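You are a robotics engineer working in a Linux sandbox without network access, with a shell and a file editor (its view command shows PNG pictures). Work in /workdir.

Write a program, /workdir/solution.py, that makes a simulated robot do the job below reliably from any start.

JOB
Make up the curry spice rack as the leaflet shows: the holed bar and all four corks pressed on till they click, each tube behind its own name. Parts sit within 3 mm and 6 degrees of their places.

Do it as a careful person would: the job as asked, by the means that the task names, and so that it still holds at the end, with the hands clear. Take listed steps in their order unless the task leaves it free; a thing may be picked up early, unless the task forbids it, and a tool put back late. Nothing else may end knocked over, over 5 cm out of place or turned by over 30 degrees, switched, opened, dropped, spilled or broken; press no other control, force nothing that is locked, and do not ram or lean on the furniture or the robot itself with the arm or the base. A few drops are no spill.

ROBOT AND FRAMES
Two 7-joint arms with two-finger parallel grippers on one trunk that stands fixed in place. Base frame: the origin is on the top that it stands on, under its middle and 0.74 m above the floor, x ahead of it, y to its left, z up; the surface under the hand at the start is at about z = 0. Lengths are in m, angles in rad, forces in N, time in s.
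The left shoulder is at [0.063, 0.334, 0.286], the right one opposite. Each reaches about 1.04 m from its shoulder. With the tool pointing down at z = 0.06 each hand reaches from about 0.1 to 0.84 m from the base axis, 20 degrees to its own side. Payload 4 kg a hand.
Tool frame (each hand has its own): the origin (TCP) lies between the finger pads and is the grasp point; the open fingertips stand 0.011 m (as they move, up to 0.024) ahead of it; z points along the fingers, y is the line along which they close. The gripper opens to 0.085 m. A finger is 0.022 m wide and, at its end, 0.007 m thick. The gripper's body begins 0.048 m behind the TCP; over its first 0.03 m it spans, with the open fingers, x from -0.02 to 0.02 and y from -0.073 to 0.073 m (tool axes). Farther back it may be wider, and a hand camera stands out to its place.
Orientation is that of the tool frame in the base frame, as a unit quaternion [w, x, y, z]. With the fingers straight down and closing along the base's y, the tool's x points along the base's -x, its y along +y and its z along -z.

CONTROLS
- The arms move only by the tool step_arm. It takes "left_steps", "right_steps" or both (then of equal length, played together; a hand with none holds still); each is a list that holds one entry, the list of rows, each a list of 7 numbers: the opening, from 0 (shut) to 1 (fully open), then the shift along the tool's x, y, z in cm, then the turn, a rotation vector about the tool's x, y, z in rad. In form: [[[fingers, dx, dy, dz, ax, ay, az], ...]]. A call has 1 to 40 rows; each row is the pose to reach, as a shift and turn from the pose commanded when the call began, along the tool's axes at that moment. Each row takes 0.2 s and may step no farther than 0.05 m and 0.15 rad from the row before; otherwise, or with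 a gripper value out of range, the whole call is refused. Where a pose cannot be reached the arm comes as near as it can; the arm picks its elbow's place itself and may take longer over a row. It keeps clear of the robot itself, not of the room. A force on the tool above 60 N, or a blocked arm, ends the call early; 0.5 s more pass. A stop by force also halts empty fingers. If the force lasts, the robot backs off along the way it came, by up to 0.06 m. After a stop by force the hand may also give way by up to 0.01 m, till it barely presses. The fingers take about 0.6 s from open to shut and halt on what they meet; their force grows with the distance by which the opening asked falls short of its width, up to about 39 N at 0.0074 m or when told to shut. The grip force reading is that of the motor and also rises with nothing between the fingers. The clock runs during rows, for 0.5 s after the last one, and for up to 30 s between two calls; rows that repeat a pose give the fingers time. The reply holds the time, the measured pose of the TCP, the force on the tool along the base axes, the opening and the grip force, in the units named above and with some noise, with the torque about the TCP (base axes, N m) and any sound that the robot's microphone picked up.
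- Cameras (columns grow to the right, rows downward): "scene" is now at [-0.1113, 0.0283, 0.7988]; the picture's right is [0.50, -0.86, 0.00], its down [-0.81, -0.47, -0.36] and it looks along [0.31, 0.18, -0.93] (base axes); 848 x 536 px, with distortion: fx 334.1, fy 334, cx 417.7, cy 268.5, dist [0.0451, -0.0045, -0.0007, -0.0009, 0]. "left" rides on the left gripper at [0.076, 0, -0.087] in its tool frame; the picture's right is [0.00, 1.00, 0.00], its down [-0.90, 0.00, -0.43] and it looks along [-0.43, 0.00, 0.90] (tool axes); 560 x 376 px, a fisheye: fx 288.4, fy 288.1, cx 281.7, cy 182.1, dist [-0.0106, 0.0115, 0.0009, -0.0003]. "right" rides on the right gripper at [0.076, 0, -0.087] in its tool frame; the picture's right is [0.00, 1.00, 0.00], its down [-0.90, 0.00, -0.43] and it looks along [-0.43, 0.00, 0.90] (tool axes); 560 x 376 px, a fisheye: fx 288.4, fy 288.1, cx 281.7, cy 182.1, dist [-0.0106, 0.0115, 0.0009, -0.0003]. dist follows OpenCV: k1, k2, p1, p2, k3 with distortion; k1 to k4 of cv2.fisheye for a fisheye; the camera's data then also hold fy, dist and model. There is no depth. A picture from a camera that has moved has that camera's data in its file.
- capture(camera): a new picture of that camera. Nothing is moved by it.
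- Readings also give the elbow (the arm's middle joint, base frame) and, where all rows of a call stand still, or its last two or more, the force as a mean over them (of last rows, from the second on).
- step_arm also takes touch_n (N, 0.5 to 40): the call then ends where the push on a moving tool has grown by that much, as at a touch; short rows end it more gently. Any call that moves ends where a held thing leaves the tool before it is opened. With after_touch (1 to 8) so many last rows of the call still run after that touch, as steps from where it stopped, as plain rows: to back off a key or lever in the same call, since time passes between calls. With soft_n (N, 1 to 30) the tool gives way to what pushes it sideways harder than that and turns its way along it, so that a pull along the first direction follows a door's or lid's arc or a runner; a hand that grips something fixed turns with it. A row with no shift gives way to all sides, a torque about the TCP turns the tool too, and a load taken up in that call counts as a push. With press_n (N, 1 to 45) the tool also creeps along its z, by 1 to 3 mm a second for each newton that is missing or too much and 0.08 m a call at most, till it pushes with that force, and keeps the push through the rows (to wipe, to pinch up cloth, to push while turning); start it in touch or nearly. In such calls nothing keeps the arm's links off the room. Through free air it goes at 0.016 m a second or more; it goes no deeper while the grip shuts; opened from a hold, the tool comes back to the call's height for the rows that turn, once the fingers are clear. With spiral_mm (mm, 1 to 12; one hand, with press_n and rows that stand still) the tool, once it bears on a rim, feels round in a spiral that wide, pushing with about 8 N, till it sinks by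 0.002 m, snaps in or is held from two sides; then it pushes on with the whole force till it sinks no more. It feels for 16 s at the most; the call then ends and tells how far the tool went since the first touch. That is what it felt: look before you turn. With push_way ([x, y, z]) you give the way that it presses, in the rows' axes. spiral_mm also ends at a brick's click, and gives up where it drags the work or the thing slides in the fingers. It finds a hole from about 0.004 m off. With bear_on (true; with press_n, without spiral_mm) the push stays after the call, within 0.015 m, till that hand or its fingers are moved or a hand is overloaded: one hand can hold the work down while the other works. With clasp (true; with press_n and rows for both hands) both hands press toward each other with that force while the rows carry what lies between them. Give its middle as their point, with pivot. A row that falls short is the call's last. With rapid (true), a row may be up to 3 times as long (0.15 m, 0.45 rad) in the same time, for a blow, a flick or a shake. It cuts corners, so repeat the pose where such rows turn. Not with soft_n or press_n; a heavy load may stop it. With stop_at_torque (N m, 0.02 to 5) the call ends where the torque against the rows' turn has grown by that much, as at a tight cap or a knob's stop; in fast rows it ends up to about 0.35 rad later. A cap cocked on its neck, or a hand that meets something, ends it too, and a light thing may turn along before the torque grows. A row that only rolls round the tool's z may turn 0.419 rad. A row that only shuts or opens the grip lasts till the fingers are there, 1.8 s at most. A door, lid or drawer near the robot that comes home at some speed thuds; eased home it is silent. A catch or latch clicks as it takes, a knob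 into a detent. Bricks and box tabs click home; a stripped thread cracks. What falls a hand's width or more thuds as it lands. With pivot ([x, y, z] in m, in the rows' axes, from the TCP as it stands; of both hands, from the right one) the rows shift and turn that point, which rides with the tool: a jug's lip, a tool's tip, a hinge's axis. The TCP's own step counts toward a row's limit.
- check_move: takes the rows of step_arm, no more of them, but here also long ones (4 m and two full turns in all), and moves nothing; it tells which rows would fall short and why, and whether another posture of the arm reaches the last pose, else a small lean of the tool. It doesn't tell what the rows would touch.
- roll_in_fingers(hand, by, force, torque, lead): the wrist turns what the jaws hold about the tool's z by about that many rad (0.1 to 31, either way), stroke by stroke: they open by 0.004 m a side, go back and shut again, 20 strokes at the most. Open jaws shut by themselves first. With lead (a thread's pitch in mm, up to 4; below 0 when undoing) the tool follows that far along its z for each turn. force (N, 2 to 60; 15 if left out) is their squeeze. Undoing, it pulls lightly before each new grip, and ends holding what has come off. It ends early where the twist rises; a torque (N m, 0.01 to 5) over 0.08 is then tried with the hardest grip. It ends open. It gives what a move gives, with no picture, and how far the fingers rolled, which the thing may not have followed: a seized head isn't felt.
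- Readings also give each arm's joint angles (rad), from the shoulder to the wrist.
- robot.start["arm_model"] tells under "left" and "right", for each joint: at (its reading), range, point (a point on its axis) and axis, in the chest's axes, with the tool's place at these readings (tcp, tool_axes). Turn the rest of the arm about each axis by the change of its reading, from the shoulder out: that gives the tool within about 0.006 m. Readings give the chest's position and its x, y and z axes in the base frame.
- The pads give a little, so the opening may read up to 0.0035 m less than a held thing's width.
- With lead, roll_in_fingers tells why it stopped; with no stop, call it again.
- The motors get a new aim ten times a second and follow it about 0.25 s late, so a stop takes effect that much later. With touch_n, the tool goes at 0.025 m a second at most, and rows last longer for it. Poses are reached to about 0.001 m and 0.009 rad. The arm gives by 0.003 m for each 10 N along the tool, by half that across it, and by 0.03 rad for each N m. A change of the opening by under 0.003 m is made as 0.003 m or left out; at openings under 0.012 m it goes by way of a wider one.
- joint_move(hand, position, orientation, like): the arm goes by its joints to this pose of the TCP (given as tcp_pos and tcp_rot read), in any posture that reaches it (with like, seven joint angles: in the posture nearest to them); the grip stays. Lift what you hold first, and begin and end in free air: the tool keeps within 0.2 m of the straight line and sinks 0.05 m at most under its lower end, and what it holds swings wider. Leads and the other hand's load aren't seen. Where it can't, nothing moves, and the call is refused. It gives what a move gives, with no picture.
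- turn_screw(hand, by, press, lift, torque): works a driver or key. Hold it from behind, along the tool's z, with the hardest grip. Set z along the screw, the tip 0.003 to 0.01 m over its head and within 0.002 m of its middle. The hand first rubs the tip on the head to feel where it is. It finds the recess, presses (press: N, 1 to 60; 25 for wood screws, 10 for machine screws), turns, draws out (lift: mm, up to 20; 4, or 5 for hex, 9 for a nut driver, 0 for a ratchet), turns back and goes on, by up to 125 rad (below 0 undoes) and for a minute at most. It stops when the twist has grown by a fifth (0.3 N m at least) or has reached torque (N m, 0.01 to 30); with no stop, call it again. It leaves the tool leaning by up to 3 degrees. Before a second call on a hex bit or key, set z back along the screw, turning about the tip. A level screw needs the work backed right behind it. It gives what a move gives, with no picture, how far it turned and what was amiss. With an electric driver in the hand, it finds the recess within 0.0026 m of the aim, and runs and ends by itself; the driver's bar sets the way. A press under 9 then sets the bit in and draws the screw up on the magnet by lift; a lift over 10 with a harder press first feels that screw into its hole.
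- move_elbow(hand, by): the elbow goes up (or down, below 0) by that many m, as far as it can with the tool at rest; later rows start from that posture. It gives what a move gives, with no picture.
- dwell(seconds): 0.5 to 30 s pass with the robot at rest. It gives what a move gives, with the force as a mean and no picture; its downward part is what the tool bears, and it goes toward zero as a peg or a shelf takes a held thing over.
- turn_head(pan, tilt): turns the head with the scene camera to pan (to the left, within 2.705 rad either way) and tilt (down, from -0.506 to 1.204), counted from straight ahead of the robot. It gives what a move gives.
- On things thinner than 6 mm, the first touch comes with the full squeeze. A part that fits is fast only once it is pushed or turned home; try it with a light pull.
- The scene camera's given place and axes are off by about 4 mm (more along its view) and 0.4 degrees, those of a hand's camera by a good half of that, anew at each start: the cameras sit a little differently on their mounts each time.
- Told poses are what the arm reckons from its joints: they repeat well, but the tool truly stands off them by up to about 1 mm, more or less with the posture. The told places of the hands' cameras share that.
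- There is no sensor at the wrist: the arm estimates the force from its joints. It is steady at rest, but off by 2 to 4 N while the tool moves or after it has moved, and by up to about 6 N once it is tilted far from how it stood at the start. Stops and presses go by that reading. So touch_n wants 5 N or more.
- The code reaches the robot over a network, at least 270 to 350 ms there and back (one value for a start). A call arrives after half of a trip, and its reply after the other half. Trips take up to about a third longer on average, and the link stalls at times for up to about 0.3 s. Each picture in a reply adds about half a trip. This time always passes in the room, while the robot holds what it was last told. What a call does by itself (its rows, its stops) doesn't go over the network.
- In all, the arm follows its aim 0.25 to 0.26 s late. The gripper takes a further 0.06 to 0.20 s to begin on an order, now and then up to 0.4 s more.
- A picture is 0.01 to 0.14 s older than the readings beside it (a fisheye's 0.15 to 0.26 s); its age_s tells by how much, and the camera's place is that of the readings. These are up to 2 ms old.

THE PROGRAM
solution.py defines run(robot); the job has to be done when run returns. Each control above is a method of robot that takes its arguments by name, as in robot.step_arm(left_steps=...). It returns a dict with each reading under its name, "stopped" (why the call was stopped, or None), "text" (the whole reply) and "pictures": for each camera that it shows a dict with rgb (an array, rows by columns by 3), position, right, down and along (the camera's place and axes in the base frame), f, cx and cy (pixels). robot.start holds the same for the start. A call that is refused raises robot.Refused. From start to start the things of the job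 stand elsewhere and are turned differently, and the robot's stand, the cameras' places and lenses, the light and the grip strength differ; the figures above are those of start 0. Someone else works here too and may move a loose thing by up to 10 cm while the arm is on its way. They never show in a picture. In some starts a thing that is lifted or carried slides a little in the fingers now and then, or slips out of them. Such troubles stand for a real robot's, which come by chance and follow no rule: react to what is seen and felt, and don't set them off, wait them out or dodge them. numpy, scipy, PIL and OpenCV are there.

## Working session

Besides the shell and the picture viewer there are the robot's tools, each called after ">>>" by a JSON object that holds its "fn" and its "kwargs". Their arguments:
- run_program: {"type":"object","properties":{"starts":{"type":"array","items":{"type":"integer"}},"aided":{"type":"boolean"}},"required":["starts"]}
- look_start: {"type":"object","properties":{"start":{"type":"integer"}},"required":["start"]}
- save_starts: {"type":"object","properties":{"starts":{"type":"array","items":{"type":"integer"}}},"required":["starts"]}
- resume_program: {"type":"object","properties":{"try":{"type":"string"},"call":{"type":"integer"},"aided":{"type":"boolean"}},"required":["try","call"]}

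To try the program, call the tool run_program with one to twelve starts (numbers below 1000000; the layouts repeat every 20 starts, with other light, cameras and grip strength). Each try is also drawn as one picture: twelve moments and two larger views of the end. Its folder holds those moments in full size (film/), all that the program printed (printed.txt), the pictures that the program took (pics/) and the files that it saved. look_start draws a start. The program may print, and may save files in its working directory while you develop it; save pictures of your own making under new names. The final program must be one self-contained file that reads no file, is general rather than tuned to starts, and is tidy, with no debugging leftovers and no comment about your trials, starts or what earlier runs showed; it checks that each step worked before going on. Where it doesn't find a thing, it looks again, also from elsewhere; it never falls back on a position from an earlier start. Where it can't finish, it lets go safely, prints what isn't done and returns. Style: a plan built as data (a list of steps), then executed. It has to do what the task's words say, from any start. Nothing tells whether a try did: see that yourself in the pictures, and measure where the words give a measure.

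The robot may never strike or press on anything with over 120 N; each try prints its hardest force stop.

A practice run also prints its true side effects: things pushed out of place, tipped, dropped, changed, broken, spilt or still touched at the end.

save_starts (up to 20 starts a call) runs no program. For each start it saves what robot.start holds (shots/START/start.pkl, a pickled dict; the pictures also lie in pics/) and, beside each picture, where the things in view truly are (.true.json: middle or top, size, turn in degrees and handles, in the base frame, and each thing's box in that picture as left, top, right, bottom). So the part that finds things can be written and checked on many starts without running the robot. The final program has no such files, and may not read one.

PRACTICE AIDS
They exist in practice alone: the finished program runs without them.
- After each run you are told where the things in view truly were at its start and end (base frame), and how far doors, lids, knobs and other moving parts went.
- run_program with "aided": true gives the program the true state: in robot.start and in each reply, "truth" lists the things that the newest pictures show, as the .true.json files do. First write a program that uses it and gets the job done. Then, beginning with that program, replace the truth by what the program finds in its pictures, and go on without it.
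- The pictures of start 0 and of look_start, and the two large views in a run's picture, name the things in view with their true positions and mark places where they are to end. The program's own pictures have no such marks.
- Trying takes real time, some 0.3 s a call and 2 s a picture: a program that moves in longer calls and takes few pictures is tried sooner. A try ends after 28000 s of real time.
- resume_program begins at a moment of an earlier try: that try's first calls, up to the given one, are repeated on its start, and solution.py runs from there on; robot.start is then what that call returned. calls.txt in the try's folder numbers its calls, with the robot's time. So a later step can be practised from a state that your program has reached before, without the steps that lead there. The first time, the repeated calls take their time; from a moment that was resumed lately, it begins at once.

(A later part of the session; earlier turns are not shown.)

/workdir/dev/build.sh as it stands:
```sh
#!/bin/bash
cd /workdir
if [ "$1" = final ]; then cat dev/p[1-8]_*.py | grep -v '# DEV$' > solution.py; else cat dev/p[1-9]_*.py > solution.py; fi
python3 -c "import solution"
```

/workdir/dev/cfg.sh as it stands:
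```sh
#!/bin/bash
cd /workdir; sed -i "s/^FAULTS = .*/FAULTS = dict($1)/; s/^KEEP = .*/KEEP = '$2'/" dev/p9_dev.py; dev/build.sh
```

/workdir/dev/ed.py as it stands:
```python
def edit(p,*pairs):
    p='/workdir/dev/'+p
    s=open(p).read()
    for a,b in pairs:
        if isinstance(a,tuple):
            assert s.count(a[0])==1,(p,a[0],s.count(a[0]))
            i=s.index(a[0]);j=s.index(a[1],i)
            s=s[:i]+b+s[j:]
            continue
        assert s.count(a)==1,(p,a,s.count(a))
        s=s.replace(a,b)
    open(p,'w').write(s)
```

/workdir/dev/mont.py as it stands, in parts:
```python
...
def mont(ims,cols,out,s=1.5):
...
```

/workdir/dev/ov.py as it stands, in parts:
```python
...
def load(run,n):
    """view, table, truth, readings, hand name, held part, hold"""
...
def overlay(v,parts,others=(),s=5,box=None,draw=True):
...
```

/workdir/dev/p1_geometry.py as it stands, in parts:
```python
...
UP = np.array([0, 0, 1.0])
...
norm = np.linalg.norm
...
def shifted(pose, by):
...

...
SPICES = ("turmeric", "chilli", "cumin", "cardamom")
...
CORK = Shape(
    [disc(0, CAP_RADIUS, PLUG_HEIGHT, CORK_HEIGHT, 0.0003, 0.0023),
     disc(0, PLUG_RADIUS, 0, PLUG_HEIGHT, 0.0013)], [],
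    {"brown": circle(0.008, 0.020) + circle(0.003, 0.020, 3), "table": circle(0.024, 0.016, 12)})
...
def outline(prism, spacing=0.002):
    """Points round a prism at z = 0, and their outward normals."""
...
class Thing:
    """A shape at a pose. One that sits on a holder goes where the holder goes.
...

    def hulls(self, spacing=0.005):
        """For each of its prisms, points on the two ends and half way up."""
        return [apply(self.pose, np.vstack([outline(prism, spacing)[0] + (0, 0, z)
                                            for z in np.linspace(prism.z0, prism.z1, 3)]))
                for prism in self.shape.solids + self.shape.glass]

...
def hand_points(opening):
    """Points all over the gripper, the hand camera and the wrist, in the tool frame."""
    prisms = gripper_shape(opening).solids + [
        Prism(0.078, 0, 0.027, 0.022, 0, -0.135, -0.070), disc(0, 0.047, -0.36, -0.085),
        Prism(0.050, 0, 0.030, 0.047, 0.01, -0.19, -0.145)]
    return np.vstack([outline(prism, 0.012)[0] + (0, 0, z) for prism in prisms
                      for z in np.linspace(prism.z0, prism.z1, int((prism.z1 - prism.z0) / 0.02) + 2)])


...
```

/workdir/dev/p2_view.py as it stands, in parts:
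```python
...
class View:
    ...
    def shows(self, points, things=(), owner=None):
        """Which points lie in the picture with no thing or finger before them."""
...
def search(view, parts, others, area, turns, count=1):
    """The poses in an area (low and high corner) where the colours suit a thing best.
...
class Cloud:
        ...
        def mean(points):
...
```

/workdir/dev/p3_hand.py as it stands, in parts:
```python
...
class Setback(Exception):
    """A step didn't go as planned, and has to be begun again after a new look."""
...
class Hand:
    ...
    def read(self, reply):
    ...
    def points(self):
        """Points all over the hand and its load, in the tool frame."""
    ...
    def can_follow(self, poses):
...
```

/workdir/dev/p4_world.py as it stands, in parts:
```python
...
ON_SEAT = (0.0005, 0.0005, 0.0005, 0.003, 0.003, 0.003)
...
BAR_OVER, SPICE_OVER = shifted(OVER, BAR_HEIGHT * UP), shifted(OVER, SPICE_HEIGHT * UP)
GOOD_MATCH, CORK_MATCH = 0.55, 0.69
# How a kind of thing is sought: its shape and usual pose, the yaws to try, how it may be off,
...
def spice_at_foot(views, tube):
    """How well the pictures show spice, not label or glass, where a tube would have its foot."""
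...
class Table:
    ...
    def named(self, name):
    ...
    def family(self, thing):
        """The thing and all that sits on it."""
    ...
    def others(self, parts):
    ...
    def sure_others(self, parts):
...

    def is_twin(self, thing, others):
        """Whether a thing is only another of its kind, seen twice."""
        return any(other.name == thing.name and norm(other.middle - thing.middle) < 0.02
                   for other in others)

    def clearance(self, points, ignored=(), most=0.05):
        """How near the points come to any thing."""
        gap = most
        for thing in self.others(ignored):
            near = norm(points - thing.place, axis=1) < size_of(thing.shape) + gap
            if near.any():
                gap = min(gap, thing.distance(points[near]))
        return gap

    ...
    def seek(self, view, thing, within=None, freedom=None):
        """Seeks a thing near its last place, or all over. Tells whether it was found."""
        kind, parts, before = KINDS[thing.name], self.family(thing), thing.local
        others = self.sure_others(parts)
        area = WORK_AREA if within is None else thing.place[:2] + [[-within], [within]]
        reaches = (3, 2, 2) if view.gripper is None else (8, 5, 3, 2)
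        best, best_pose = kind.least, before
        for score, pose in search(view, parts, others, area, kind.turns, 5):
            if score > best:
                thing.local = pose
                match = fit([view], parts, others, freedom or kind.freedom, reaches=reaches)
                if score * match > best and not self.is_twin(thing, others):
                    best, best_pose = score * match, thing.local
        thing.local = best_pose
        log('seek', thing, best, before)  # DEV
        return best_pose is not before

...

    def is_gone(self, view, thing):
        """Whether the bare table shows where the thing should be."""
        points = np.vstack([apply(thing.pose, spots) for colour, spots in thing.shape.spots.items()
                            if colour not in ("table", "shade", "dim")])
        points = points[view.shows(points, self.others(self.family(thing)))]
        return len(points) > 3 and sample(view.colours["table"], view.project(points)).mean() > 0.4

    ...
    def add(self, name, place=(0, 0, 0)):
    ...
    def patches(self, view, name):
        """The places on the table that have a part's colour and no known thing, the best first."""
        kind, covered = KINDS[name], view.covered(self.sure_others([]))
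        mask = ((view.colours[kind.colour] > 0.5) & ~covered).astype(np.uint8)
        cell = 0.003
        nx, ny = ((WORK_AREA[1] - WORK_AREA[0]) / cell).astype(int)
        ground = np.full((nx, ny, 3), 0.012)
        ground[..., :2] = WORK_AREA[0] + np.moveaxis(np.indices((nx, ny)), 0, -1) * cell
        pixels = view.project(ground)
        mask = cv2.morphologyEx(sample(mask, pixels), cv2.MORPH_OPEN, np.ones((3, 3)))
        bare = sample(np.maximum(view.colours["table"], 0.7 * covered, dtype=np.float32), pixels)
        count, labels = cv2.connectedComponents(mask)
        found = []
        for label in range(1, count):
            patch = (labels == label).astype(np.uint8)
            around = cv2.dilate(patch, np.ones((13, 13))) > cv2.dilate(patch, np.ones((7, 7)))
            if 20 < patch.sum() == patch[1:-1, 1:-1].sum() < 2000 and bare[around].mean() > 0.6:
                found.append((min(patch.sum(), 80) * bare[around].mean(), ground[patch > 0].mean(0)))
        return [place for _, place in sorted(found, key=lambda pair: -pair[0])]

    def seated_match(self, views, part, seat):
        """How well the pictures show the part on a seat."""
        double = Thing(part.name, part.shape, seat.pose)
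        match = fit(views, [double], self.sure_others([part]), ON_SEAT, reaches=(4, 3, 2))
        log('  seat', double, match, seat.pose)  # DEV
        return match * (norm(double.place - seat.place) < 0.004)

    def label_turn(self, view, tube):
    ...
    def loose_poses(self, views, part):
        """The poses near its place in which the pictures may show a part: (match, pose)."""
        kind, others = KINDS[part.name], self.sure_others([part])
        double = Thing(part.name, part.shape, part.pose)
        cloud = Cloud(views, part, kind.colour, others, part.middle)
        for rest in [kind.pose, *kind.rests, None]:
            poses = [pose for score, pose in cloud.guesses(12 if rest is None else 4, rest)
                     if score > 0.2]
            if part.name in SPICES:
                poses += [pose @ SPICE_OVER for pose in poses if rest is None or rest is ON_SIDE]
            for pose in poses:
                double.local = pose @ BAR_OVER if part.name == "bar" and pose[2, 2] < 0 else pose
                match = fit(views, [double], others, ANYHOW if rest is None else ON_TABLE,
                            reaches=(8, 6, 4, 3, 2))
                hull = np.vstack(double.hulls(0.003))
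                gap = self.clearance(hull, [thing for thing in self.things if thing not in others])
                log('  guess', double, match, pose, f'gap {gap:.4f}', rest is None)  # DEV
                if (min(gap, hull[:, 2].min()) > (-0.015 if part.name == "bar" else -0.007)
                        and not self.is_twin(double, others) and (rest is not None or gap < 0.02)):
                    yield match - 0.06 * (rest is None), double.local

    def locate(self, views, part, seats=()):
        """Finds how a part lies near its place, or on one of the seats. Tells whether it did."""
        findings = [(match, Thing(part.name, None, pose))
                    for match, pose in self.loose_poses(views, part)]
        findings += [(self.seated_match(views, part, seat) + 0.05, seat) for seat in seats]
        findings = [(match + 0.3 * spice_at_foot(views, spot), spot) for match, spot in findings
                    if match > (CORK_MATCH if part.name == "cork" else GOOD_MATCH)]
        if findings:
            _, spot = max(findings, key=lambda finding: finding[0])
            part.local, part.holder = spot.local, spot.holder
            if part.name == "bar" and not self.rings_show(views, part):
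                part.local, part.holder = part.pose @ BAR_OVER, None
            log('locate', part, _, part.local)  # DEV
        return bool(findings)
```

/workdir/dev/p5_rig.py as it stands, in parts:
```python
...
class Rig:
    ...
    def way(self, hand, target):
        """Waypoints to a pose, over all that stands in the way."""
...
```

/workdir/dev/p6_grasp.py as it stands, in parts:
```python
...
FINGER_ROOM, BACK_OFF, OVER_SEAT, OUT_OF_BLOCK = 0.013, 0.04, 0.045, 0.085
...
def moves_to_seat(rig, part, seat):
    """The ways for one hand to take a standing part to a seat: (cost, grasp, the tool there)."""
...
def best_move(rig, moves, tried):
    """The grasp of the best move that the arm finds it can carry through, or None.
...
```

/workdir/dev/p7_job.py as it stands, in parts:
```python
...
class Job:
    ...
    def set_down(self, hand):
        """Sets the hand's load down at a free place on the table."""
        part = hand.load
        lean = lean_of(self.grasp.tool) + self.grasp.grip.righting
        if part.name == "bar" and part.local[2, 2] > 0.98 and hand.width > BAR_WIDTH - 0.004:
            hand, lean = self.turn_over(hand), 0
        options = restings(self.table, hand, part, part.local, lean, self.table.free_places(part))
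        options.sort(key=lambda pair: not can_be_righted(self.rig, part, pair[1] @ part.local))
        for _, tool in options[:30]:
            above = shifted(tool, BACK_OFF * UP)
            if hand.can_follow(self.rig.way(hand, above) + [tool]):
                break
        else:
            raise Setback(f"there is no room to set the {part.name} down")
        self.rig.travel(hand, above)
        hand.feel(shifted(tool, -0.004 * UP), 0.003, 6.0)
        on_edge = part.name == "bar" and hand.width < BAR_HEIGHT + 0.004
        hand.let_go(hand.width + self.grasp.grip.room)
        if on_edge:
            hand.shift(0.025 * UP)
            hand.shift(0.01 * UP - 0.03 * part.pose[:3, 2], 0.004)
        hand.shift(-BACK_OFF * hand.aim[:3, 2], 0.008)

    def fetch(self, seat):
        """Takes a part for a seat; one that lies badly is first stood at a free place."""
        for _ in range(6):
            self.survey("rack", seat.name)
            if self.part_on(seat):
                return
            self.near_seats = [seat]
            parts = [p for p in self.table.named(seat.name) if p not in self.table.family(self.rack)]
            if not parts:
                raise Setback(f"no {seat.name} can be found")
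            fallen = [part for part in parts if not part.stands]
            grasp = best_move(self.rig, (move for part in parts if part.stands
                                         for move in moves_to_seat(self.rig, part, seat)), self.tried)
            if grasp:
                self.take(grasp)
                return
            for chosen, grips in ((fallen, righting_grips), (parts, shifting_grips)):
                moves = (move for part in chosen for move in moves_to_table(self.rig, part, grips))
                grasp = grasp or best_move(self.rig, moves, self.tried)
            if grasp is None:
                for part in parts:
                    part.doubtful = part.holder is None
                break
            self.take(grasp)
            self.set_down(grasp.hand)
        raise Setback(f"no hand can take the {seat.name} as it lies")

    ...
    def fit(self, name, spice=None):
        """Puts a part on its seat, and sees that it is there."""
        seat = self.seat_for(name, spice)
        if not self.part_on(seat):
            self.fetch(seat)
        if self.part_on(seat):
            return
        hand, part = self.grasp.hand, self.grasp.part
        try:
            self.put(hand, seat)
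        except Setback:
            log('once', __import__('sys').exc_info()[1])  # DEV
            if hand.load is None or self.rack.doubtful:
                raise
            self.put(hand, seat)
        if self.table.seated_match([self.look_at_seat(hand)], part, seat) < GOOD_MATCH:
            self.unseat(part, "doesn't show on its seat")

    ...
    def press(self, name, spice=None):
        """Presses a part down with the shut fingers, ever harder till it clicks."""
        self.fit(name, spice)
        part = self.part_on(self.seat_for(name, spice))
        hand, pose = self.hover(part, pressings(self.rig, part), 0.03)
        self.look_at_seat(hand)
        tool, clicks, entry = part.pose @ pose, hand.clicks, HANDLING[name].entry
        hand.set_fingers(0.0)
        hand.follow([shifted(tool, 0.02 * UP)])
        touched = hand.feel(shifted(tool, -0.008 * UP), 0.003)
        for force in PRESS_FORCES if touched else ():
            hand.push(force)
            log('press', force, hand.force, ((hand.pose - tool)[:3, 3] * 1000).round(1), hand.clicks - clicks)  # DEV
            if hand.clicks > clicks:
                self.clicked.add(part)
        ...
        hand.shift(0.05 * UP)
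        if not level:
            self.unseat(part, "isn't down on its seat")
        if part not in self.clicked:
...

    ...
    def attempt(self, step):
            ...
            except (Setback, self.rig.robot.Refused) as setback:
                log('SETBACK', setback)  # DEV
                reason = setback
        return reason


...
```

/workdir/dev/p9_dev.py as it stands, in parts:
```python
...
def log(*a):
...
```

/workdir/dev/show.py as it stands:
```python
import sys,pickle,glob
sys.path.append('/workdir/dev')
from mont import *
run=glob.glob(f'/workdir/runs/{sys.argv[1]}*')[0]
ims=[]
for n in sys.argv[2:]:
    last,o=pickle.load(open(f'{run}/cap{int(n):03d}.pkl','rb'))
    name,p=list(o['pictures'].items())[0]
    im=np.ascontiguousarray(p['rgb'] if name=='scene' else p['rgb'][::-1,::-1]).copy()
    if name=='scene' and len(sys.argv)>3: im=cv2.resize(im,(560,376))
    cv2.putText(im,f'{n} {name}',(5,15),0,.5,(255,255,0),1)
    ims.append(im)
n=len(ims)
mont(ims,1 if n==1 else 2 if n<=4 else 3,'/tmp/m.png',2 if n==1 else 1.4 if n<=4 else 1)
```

```bash
cd /workdir; grep "^\[965 " runs/019_start7/log.txt | cut -c1-200 | sort -t= -k2 -r | head -12;  ls runs/019_start7/cap9[56]*; python3 dev/show.py 019_start7 956 959 962 965
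```

```text
[965 2299s]   guess cork q=0.48 at [0.166 0.002 0.15 ] d=[ 1.1 -4.5  2.5] r=[-4.4 -6.1 -2.6] ERR [-53.2  -5.   23.3] yaw 12.5 tilt 0/8.0 gap 0.0245 True
[965 2299s]   guess cork q=0.45 at [0.167 0.02  0.149] d=[1.6 7.7 4.4] r=[-1.3 19.  -0.4] ERR [-46.8 -25.4  22. ] yaw 20.0 tilt 0/33.1 gap 0.0237 True
[965 2299s]   guess cork q=0.44 at [0.167 0.02  0.147] d=[-0.   0.2  7.1] r=[ 1.2  0.7 -0.3] ERR [-46.6 -25.1  20. ] yaw 50.3 tilt 0/35.4 gap 0.0230 True
[965 2299s]   guess cork q=0.41 at [0.167 0.018 0.153] d=[4.4 2.  9.6] r=[14.2 -3.6 -0.3] ERR [-52.4  11.2  25.7] yaw 75.8 tilt 0/41.8 gap 0.0238 True
[965 2299s]   guess cork q=0.37 at [0.168 0.022 0.132] d=[ 0.7 -3.4  3.7] r=[-12.9  -0.7  -0.3] ERR [-45.9 -22.8   5. ] yaw -48.4 tilt 0/18.0 gap 0.0222 True
[965 2299s]   guess cork q=0.36 at [0.168 0.025 0.125] d=[ 1.4 -1.1 -5. ] r=[ 4.2 -9.4 -0.6] ERR [-46.2 -19.8  -2.2] yaw 41.4 tilt 0/28.7 gap 0.0214 True
[965 2299s]   guess cork q=0.34 at [0.165 0.022 0.136] d=[ 1.2  4.  -2.9] r=[ -3.   -7.4 -11. ] ERR [-48.5 -23.2   8.7] yaw 15.6 tilt 0/38.8 gap 0.0249 True
[965 2299s]   guess cork q=0.32 at [0.168 0.022 0.132] d=[ 1.5 -2.9 -0.3] r=[-4.5 -8.   0.6] ERR [-46.4 -23.2   5.2] yaw -76.3 tilt 0/22.0 gap 0.0228 True
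[965 2299s]   guess cork q=0.32 at [0.167 0.024 0.134] d=[ 4.   3.1 -3.1] r=[ 6.8 -8.8 -7.5] ERR [-47.1 -21.3   7.1] yaw -76.8 tilt 0/44.2 gap 0.0231 True
[965 2299s]   guess cork q=0.32 at [0.166 0.022 0.134] d=[-0.8  1.6  1.5] r=[ -1.4  -3.4 -15.1] ERR [-47.6 -22.9   6.9] yaw -62.4 tilt 0/48.7 gap 0.0231 True
[965 2299s]   guess cork q=0.32 at [0.163 0.022 0.142] d=[-5.6  7.6  5.2] r=[ 2.5 23.4  9.2] ERR [-51.4 -23.4  14.9] yaw 52.6 tilt 0/59.7 gap 0.0260 True
[965 2299s]   guess cork q=0.29 at [0.159 0.02  0.149] d=[-6.2  4.6  8.4] r=[17.7 -5.5 17. ] ERR [-54.5 -25.2  21.6] yaw -26.3 tilt 0/52.9 gap 0.0300 True
runs/019_start7/cap950.pkl
runs/019_start7/cap952.pkl
runs/019_start7/cap956.pkl
runs/019_start7/cap959.pkl
runs/019_start7/cap962.pkl
runs/019_start7/cap965.pkl
runs/019_start7/cap968.pkl
```

View /tmp/m.png

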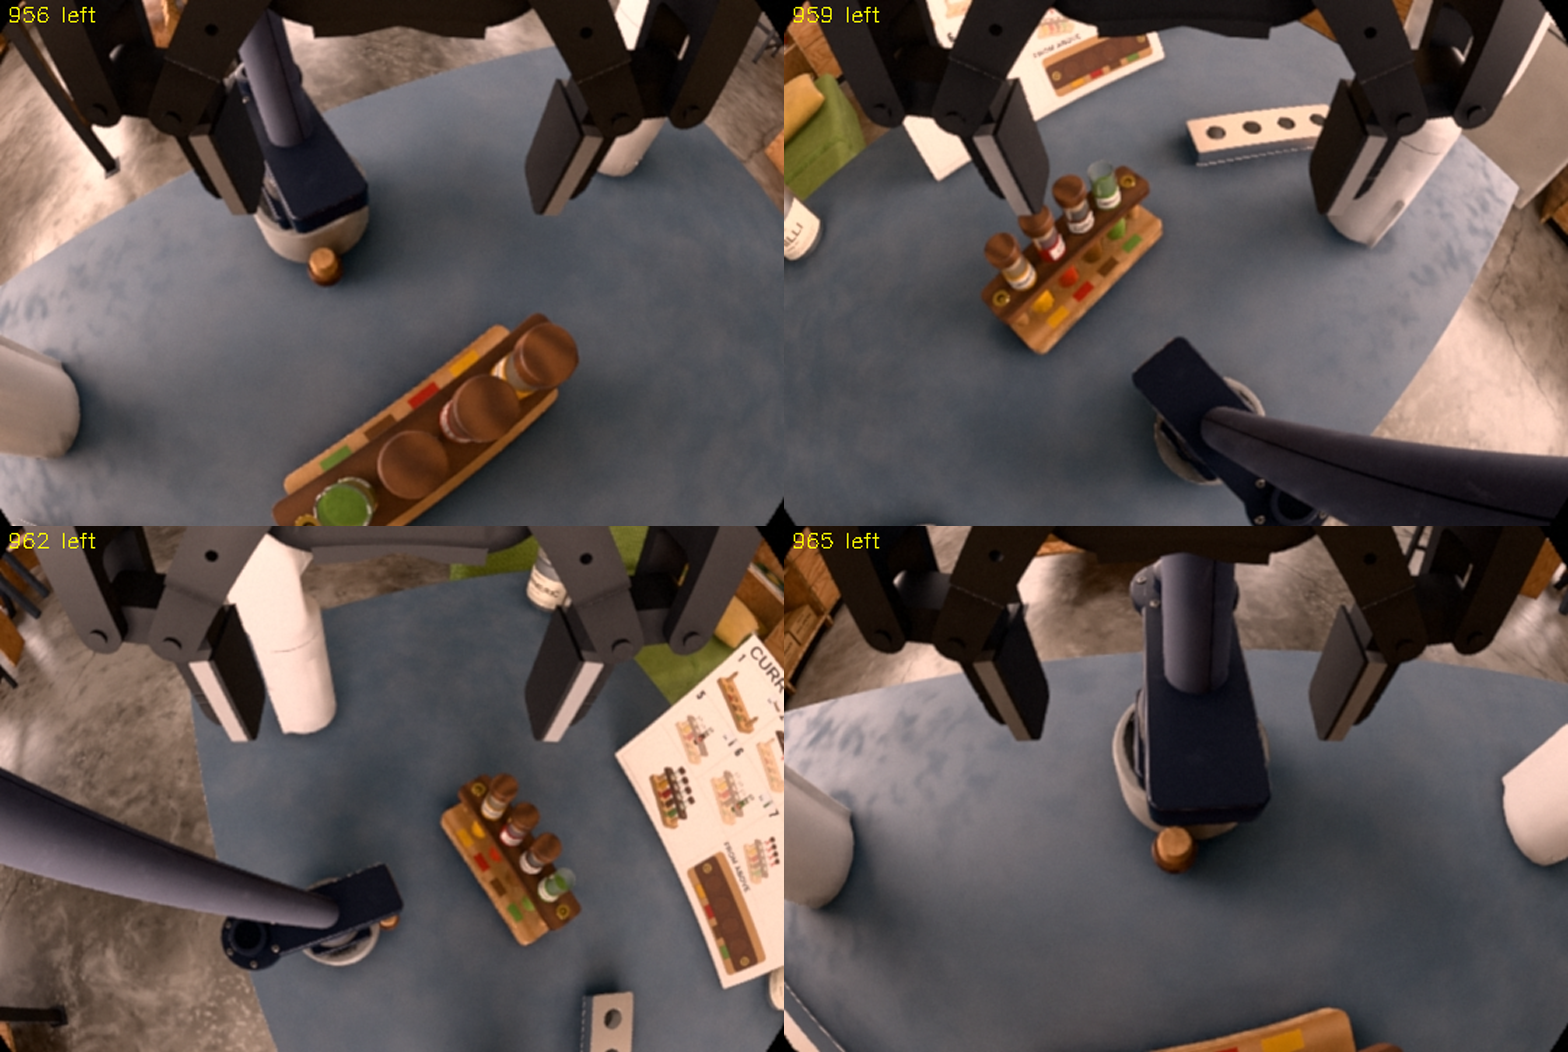

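```bash
cd /workdir; python3 - <<'E'
import re,glob,numpy as np
A={}
for f in sorted(glob.glob('runs/01[4-9]_*/log.txt')):
    L=open(f).read().split('\n')
    for i,l in enumerate(L):
        m=re.search(r'  seat (\w+) q=([\d.]+) .* d=\[(.*?)\].*ERR \[(.*?)\]',l)
        if not m: continue
        e=np.linalg.norm([float(x) for x in m[4].split()]); d=np.linalg.norm([float(x) for x in m[3].split()])
        kind=m[1] if m[1] in('cork','bar') else 'tube'
        ctx='post' if 'guess' not in L[i-1] and 'seat' not in L[i-1] and 'refine rack' in L[i-1] else 'loc'
        A.setdefault((kind,ctx,bool(e<4)),[]).append(float(m[2])*(d<4))
for k in sorted(A): v=np.sort(A[k]); print(k,len(v),v[:14] if k[2] else v[-14:])
E
grep -h SETBACK runs/01[789]_*/log.txt | sed 's/.*SETBACK//' | sort | uniq -c | sort -rn
```

```text
('bar', 'loc', False) 35 [0.3  0.31 0.31 0.32 0.32 0.33 0.33 0.33 0.34 0.34 0.34 0.36 0.38 0.41]
('bar', 'post', True) 34 [0.91 0.91 0.91 0.92 0.92 0.93 0.94 0.94 0.94 0.95 0.95 0.95 0.95 0.96]
('cork', 'loc', False) 278 [0.6  0.61 0.61 0.61 0.62 0.63 0.64 0.67 0.67 0.68 0.77 0.77 0.79 0.79]
('cork', 'loc', True) 25 [0. 0. 0. 0. 0. 0. 0. 0. 0. 0. 0. 0. 0. 0.]
('cork', 'post', True) 78 [0.52 0.54 0.54 0.55 0.67 0.69 0.7  0.71 0.72 0.72 0.74 0.75 0.75 0.75]
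('tube', 'loc', False) 124 [0.32 0.32 0.32 0.33 0.33 0.34 0.34 0.35 0.36 0.38 0.38 0.41 0.42 0.57]
('tube', 'loc', True) 1 [0.74]
('tube', 'post', True) 95 [0.58 0.61 0.61 0.63 0.63 0.65 0.65 0.67 0.67 0.67 0.68 0.68 0.69 0.69]
     33  the cork slipped out of the fingers
     25  no hand can take the cork as it lies
     16  no cork can be found
      8  the right hand didn't get through: the arm fell short
      4  the cork doesn't show on its seat
      4  the chilli slipped out of the fingers
      3  things round the bar are no longer as they were
      3  the cork doesn't show as it should
      2  the left hand didn't get through: stopped in row 4 (left hand): the held thing left the tool; the commanded pose is now the measured one
      2  the left hand didn't get through: stopped in row 3 (left hand): the held thing left the tool; the commanded pose is now the measured one
      2  the fingers didn't close on the cork
      2  the bar slipped out of the fingers
      1  things round the cork are no longer as they were
      1  the left hand didn't get through: the arm fell short
      1  the left hand didn't get through: stopped in row 22 (left hand): the force on the tool passed its limit at 72 N (the readings are from after the stop); the commanded pose is now the measured one
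      1  the left hand didn't get through: stopped in row 22 (left hand): the force on the tool passed its limit at 62 N (the readings are from after the stop); the commanded pose is now the measured one
```

```bash
cd /workdir; python3 - <<'E'
import re,glob,numpy as np
for f in sorted(glob.glob('runs/01[4-9]_*/log.txt')):
    L=open(f).read().split('\n')
    for i,l in enumerate(L):
        m=re.search(r'  seat (\w+) q=([\d.]+) .* d=\[(.*?)\].*ERR \[(.*?)\]',l)
        if not m: continue
        e=np.linalg.norm([float(x) for x in m[4].split()]); d=np.linalg.norm([float(x) for x in m[3].split()])
        if e>=4 and d<4 and float(m[2])>.56: print(f[5:-8],l[:140],'|',L[i+1][:60])
E
grep -l "fell short" runs/01[789]_*/log.txt
```

```text
016_start28 [228 499s]   seat cardamom q=0.57 at [0.179 0.07  0.07 ] d=[0.1 0.  0. ] r=[0. 0. 0.] ERR [-54.8 310.5  57.5] yaw 17.3 tilt 90/0.0 | [228 499s] locate cardamom q=0.62 at [ 0.233 -0.242  0.012] 
018_start23 [536 1274s]   seat cork q=0.60 at [ 0.343 -0.007  0.127] d=[0.  0.3 0.4] r=[ 0. -0.  0.] ERR [-15.2  34.8   0.4] yaw 56.6 tilt 0/0.0 | [536 1274s] locate cork q=0.80 at [ 0.174 -0.01   0.014] d=[
018_start23 [671 1695s]   seat cork q=0.61 at [ 0.343 -0.007  0.128] d=[0.2 0.4 0.6] r=[ 0. -0. -0.] ERR [-15.1  34.9   0.6] yaw 56.6 tilt 0/0.0 | [671 1695s] locate cork q=0.84 at [0.178 0.003 0.014] d=[0. 
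018_start23 [723 1855s]   seat cork q=0.57 at [ 0.343 -0.007  0.127] d=[0.3 0.3 0.2] r=[-0. -0.  0.] ERR [-15.   34.8   0.2] yaw 56.6 tilt 0/0.0 | [723 1855s] locate cork q=0.76 at [0.178 0.002 0.014] d=[0. 
018_start23 [832 2194s]   seat cork q=0.67 at [ 0.343 -0.007  0.127] d=[0.1 0.4 0.5] r=[ 0. -0.  0.] ERR [-15.2  34.9   0.5] yaw 56.6 tilt 0/0.0 | [832 2194s] locate cork q=0.81 at [ 0.181 -0.002  0.014] d=[
018_start23 [859 2277s]   seat cork q=0.77 at [ 0.343 -0.007  0.127] d=[0.1 0.3 0.4] r=[ 0. -0. -0.] ERR [-15.2  34.8   0.4] yaw 56.6 tilt 0/0.0 | [859 2277s] locate cork q=0.82 at [ 0.343 -0.007  0.127] d=[
018_start23 [937 2491s]   seat cork q=0.62 at [ 0.343 -0.007  0.127] d=[-0.   0.4  0.3] r=[ 0. -0. -0.] ERR [-15.3  34.9   0.3] yaw 56.6 tilt 0/0.0 | [937 2491s] locate cork q=0.77 at [ 0.178 -0.001  0.014] d=[
018_start23 [990 2654s]   seat cork q=0.77 at [ 0.343 -0.007  0.128] d=[0.2 0.2 0.6] r=[ 0. -0.  0.] ERR [-15.1  34.7   0.6] yaw 56.6 tilt 0/0.0 | [990 2654s] locate cork q=0.82 at [ 0.343 -0.007  0.127] d=[
018_start23 [1031 2767s]   seat cork q=0.67 at [ 0.343 -0.007  0.128] d=[0.2 0.2 0.5] r=[ 0. -0. -0.] ERR [-15.1  34.7   0.5] yaw 56.6 tilt 0/0.0 | [1031 2767s] locate cork q=0.72 at [0.18  0.    0.014] d=[0.
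018_start23 [1112 3018s]   seat cork q=0.68 at [ 0.343 -0.007  0.127] d=[-0.2  0.5  0.1] r=[ 0. -0.  0.] ERR [-15.5  35.    0.1] yaw 56.6 tilt 0/0.0 | [1112 3018s] locate cork q=0.83 at [ 0.179 -0.001  0.014] d=
018_start23 [1138 3097s]   seat cork q=0.61 at [ 0.343 -0.007  0.127] d=[0.3 0.2 0.3] r=[ 0. -0.  0.] ERR [-15.   34.7   0.3] yaw 56.6 tilt 0/0.0 | [1138 3097s] locate cork q=0.85 at [0.179 0.    0.014] d=[0.
018_start24 [354 836s]   seat cork q=0.59 at [0.148 0.078 0.127] d=[-0.  -0.3 -0.1] r=[-0. -0. -0.] ERR [ -36.9 -115.   113.9] yaw -55.1 tilt 68/0.0 | [354 836s] locate cork q=0.88 at [0.299 0.122 0.013] d=[0. 0
018_start5 [377 797s]   seat cork q=0.59 at [0.365 0.014 0.127] d=[-0.2  0.2 -0.2] r=[0. 0. 0.] ERR [ 23.2 -28.8  -0.2] yaw -40.9 tilt 0/0.0 | [377 797s] locate cork q=0.86 at [ 0.21  -0.029  0.013] d=[0
018_start5 [454 993s]   seat cork q=0.79 at [0.367 0.015 0.127] d=[-0.3  0.3 -0.2] r=[0. 0. 0.] ERR [ 24.6 -27.9  -0.2] yaw -40.6 tilt 0/0.0 | [454 993s] locate cork q=0.88 at [ 0.21  -0.031  0.013] d=[0
019_start25 [771 1647s]   seat cork q=0.63 at [0.366 0.015 0.127] d=[ 0.2 -0.5  0.4] r=[ 0. -0. -0.] ERR [ 24.9 -28.6   0.4] yaw -22.1 tilt 0/0.0 | [771 1647s] locate cork q=0.83 at [0.39  0.182 0.014] d=[0. 
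019_start25 [1016 2194s]   seat cork q=0.79 at [0.366 0.016 0.127] d=[ 0.4 -0.2  0.4] r=[-0. -0.  0.] ERR [ 25.  -28.2   0.4] yaw -22.2 tilt 0/0.0 | [1016 2194s] locate cork q=0.84 at [0.366 0.016 0.127] d=[0.
019_start7 [1668 3982s]   seat cork q=0.64 at [ 0.229 -0.067  0.127] d=[-0.   0.1 -0. ] r=[-0.  0.  0.] ERR [  5.1 -35.2  -0. ] yaw 13.7 tilt 0/0.0 | [1668 3982s] locate cork q=0.69 at [ 0.229 -0.067  0.127] d=
019_start9 [214 436s]   seat cork q=0.61 at [0.239 0.196 0.128] d=[-0.2  0.4  0.6] r=[-0. -0.  0.] ERR [132.5  98.3 114.6] yaw -15.3 tilt 0/0.0 | [224 462s]   guess cork q=0.34 at [ 0.42  -0.035  0.013] d=[
runs/018_start24/log.txt
runs/018_start7/log.txt
```

```bash
cd /workdir; grep -l "no room" runs/*/log.txt; python3 - <<'E'
import sys; sys.path.append('/workdir/dev')
from ed import edit
edit('p4_world.py',
("GOOD_MATCH, CORK_MATCH = 0.55, 0.69","FAIR_MATCH, GOOD_MATCH, CORK_MATCH = 0.45, 0.55, 0.69"),
("        points = points[view.shows(points, self.others(self.family(thing)))]\n","        points = points[view.shows(points, self.others([*self.family(thing), ignored]))]\n"),
("    def is_gone(self, view, thing):","    def is_gone(self, view, thing, ignored=None):"),
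("""        return match * (norm(double.place - seat.place) < 0.004)
""","""        gone = any(self.is_gone(view, double, part) for view in views)
        return 0.0 if gone or norm(double.place - seat.place) > 0.004 else match
"""),
("""        findings = [(match, Thing(part.name, None, pose))
                    for match, pose in self.loose_poses(views, part)]
""","""        least = CORK_MATCH if part.name == "cork" else GOOD_MATCH
        findings = [(match, Thing(part.name, None, pose))
                    for match, pose in self.loose_poses(views, part) if match > least]
"""),
("""        findings = [(match + 0.3 * spice_at_foot(views, spot), spot) for match, spot in findings
                    if match > (CORK_MATCH if part.name == "cork" else GOOD_MATCH)]
""","""        findings = [(match + 0.3 * spice_at_foot(views, spot), spot)
                    for match, spot in findings if match > GOOD_MATCH]
"""))
edit('p7_job.py',
("""        for _, tool in options[:30]:
            above = shifted(tool, BACK_OFF * UP)
            if hand.can_follow(self.rig.way(hand, above) + [tool]):
                break
        else:
            raise Setback(f"there is no room to set the {part.name} down")
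""","""        for tool in [tool for _, tool in options[:30]] + [self.grasp.tool]:
            above = shifted(tool, BACK_OFF * UP)
            if hand.can_follow(self.rig.way(hand, above) + [tool]):
                break
"""),
('''"""Sets the hand's load down at a free place on the table."""''','''"""Sets the hand's load down at a free place on the table, or else where it was taken."""'''),
("part, seat) < GOOD_MATCH:\n            self.unseat","part, seat) < FAIR_MATCH:\n            self.unseat"),
("""        if not level:
""","""        if not touched:
            self.near_seats = []
        if not level:
"""),
("""                log('SETBACK', setback)  # DEV
""","""                log('SETBACK', setback)  # DEV
                print(f"While trying to {step.words}: {setback}.")
"""))
E
dev/cfg.sh "" ""
cat > /tmp/s1.py <<'E'
import sys; sys.path.append('/workdir/dev')
from ov import *
solution.log=lambda *a:None
for r in sorted(glob.glob('/workdir/runs/01[4-9]_*')):
  caps=sorted(int(f.split('cap')[-1][:-4]) for f in glob.glob(r+'/cap*.pkl'))
  if not caps: continue
  L=open(r+'/log.txt').read().split('\n');out=[]
  for i,l in enumerate(L):
    m=re.search(r'\[(\d+) .*  seat (\w+) q=([\d.]+) at \[(.*?)\] d=\[(.*?)\].*ERR \[(.*?)\]',l)
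    if not m or float(m[3])<.5: continue
    e=norm([float(x) for x in m[6].split()]);at=np.array(m[4].split(),float)-np.array(m[5].split(),float)/1000
    post='refine rack' in L[i-1]
    ns=[c for c in caps if c<=int(m[1])][-1 if post else -3:]
    V=[load(r,c) for c in ns];tb=V[-1][1]
    cand=[t for t in tb.named(m[2]) if (t.doubtful or post)]
    if not cand: continue
    part=min(cand,key=lambda t:norm(t.middle-at))
    s=Thing(m[2],part.shape,tb.named('rack')[0].pose);s.local=shifted(s.local,at-s.middle)
    q=tb.seated_match([v[0] for v in V],part,s)
    if (e<4 and q<.56) or (e>=4 and q>0): out.append(f'{m[1]} {m[2]} {"post" if post else "loc"} {"T" if e<4 else "F"} {q:.2f};')
  if out: print(r[-11:],*out,flush=True)
E
python3 /tmp/s1.py
```

```text
016_start28 228 cardamom loc F 0.52;
018_start23 536 cork loc F 0.60; 671 cork loc F 0.82; 697 cork loc F 0.53; 723 cork loc F 0.50; 805 cork loc F 0.53; 832 cork loc F 0.57; 859 cork loc F 0.73; 937 cork loc F 0.62; 964 cork loc F 0.58; 990 cork loc F 0.73; 1031 cork loc F 0.76; 1112 cork loc F 0.59; 1138 cork loc F 0.56;
/018_start5 377 cork loc F 0.59; 454 cork loc F 0.50;
/018_start7 251 cork loc F 0.45;
019_start20 371 cork post T 0.56;
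019_start23 476 cork post T 0.53;
019_start25 771 cork loc F 0.64; 780 cork loc F 0.47; 1007 cork loc F 0.59; 1016 cork loc F 0.74;
/019_start7 800 cork loc F 0.48; 1668 cork loc F 0.65;
/019_start9 214 cork loc F 0.62;
```

```bash
cd /workdir; cat > /tmp/s2.py <<'E'
import sys; sys.path.append('/workdir/dev')
from ov import *
solution.log=lambda *a:None
ims=[]
for r,n,at in [('018_start23',671,(.343,-.007,.127)),('019_start9',214,(.239,.196,.127)),('019_start25',1016,(.366,.016,.127))]:
    r='/workdir/runs/'+r
    caps=sorted(int(f.split('cap')[-1][:-4]) for f in glob.glob(r+'/cap*.pkl'))
    ns=[c for c in caps if c<=n][-3:]
    V=[load(r,c) for c in ns];tb=V[-1][1]
    s=Thing('cork',CORK,tb.named('rack')[0].pose);s.local=shifted(s.local,np.array(at)-s.middle)
    fit([v[0] for v in V],[s],tb.sure_others([]),ON_SEAT,reaches=(4,3,2))
    for v in V:
        try: ims.append(overlay(v[0],[s],tb.sure_others([]),4,(100,70)))
        except ValueError: ims.append(np.zeros((280,400,3),np.uint8))
mont(ims,3,'/tmp/m.png',1)
E
python3 /tmp/s2.py
```

```text
(no output)
```

View /tmp/m.png

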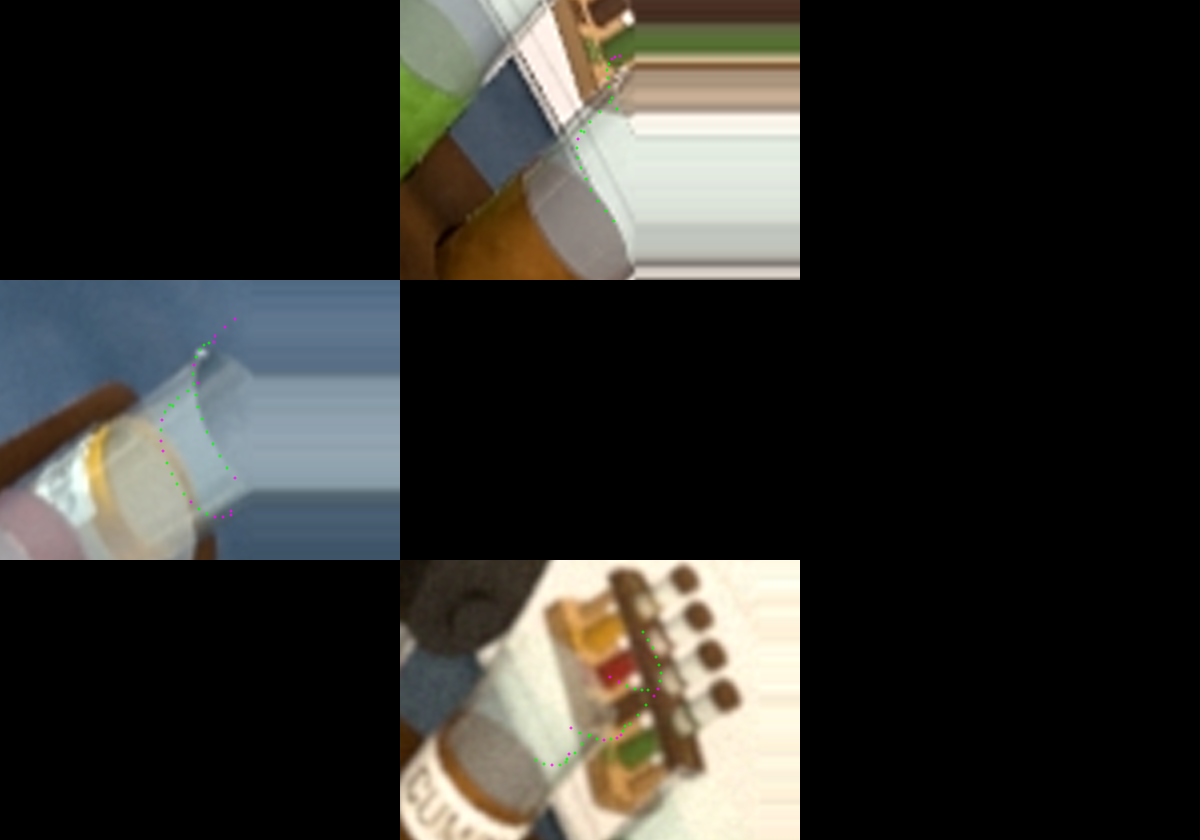

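```bash
cd /workdir; python3 - <<'E'
import sys; sys.path.append('/workdir/dev')
from ed import edit
edit('p4_world.py',
("        points = points[view.shows(points, self.others([*self.family(thing), ignored]))]\n","        points = points[view.shows(points, self.others(self.family(thing)))]\n"),
("    def is_gone(self, view, thing, ignored=None):","    def is_gone(self, view, thing):"),
("""        gone = any(self.is_gone(view, double, part) for view in views)
        return 0.0 if gone or norm(double.place - seat.place) > 0.004 else match
""","""        return match * (norm(double.place - seat.place) < 0.004)
"""),
("""        findings += [(self.seated_match(views, part, seat) + 0.05, seat) for seat in seats]
""","""        findings += [(self.seated_match(views, part, seat) + 0.05, seat) for seat in seats
                     if norm((seat.place - part.middle)[:2]) < 0.07]
"""))
E
dev/build.sh final; awk 'length>100{print FILENAME": "FNR": "length": "$0}' dev/p[1-8]*.py | grep -v "# DEV$"; python3 -m pyflakes solution.py 2>&1 | head; python3 - <<'E'
import ast,re,collections
s=open('/workdir/solution.py').read();t=ast.parse(s)
names=set()
for n in ast.walk(t):
    if isinstance(n,(ast.FunctionDef,ast.ClassDef)): names.add(n.name)
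    if isinstance(n,ast.Name) and isinstance(n.ctx,ast.Store): names.add(n.id)
    if isinstance(n,ast.Attribute) and isinstance(n.ctx,ast.Store): names.add(n.attr)
for n in sorted(names):
    if len(re.findall(r'\b'+n+r'\b',s))<2: print('unused',n)
for f in ast.walk(t):
    if isinstance(f,ast.FunctionDef):
        st={n.id for n in ast.walk(f) if isinstance(n,ast.Name) and isinstance(n.ctx,ast.Store)}|{a.arg for a in f.args.args}
        ld={n.id for n in ast.walk(f) if isinstance(n,ast.Name) and isinstance(n.ctx,ast.Load)}
        if st-ld-{'_'}: print(f.name,st-ld-{'_'})
E
```

```text
dev/p1_geometry.py: 139: 107:     [disc(0, TUBE_RADIUS, SPICE_HEIGHT, TUBE_HEIGHT, 0, 0.0005, -0.001)]) for spice in SPICES + ("spice",)}
dev/p1_geometry.py: 307: 103:                       for z in np.linspace(prism.z0, prism.z1, int((prism.z1 - prism.z0) / 0.02) + 2)])
dev/p4_world.py: 209: 101:                 found.append((min(patch.sum(), 80) * bare[around].mean(), ground[patch > 0].mean(0)))
dev/p7_job.py: 170: 101:             parts = [p for p in self.table.named(seat.name) if p not in self.table.family(self.rack)]
dev/p7_job.py: 175: 102:                                          for move in moves_to_seat(self.rig, part, seat)), self.tried)
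dev/p7_job.py: 274: 103:             if part in self.clicked or (touched and short < (0.008 if part.name == "cork" else 0.005)):
python3.13: No module named pyflakes
is_twin {'self'}
unseat {'self'}
```

```bash
cd /workdir; python3 - <<'E'
import sys; sys.path.append('/workdir/dev')
from ed import edit
edit('p1_geometry.py',
("""-0.001)]) for spice in SPICES + ("spice",)}""","""-0.001)])
    for spice in SPICES + ("spice",)}"""),
("""    return np.vstack([outline(prism, 0.012)[0] + (0, 0, z) for prism in prisms
                      for z in np.linspace(prism.z0, prism.z1, int((prism.z1 - prism.z0) / 0.02) + 2)])
""","""    return np.vstack([outline(p, 0.012)[0] + (0, 0, z) for p in prisms
                      for z in np.linspace(p.z0, p.z1, int((p.z1 - p.z0) / 0.02) + 2)])
"""),
("""    def hulls(self, spacing""",'''    def is_twin(self, others):
        """Whether it is only one of the others, seen twice."""
        return any(other.name == self.name and norm(other.middle - self.middle) < 0.02
                   for other in others)

    def hulls(self, spacing'''))
edit('p4_world.py',
(("    def is_twin(self, thing, others):","    def clearance("),""),
("not self.is_twin(thing, others)","not thing.is_twin(others)"),
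("not self.is_twin(double, others)","not double.is_twin(others)"),
("""            if 20 < patch.sum() == patch[1:-1, 1:-1].sum() < 2000 and bare[around].mean() > 0.6:
                found.append((min(patch.sum(), 80) * bare[around].mean(), ground[patch > 0].mean(0)))
""","""            size, alone = patch.sum(), bare[around].mean()
            if 20 < size < 2000 and size == patch[1:-1, 1:-1].sum() and alone > 0.6:
                found.append((min(size, 80) * alone, ground[patch > 0].mean(0)))
"""))
edit('p7_job.py',
("""            parts = [p for p in self.table.named(seat.name) if p not in self.table.family(self.rack)]
""","""            fitted = self.table.family(self.rack)
            parts = [part for part in self.table.named(seat.name) if part not in fitted]
"""),
("""            grasp = best_move(self.rig, (move for part in parts if part.stands
                                         for move in moves_to_seat(self.rig, part, seat)), self.tried)
""","""            moves = (move for part in parts if part.stands
                     for move in moves_to_seat(self.rig, part, seat))
            grasp = best_move(self.rig, moves, self.tried)
"""),
("""            if part in self.clicked or (touched and short < (0.008 if part.name == "cork" else 0.005)):
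""","""            entered = touched and short < (0.008 if part.name == "cork" else 0.005)
            if entered or part in self.clicked:
"""))
E
dev/cfg.sh "" ""
```

```text
(no output)
```

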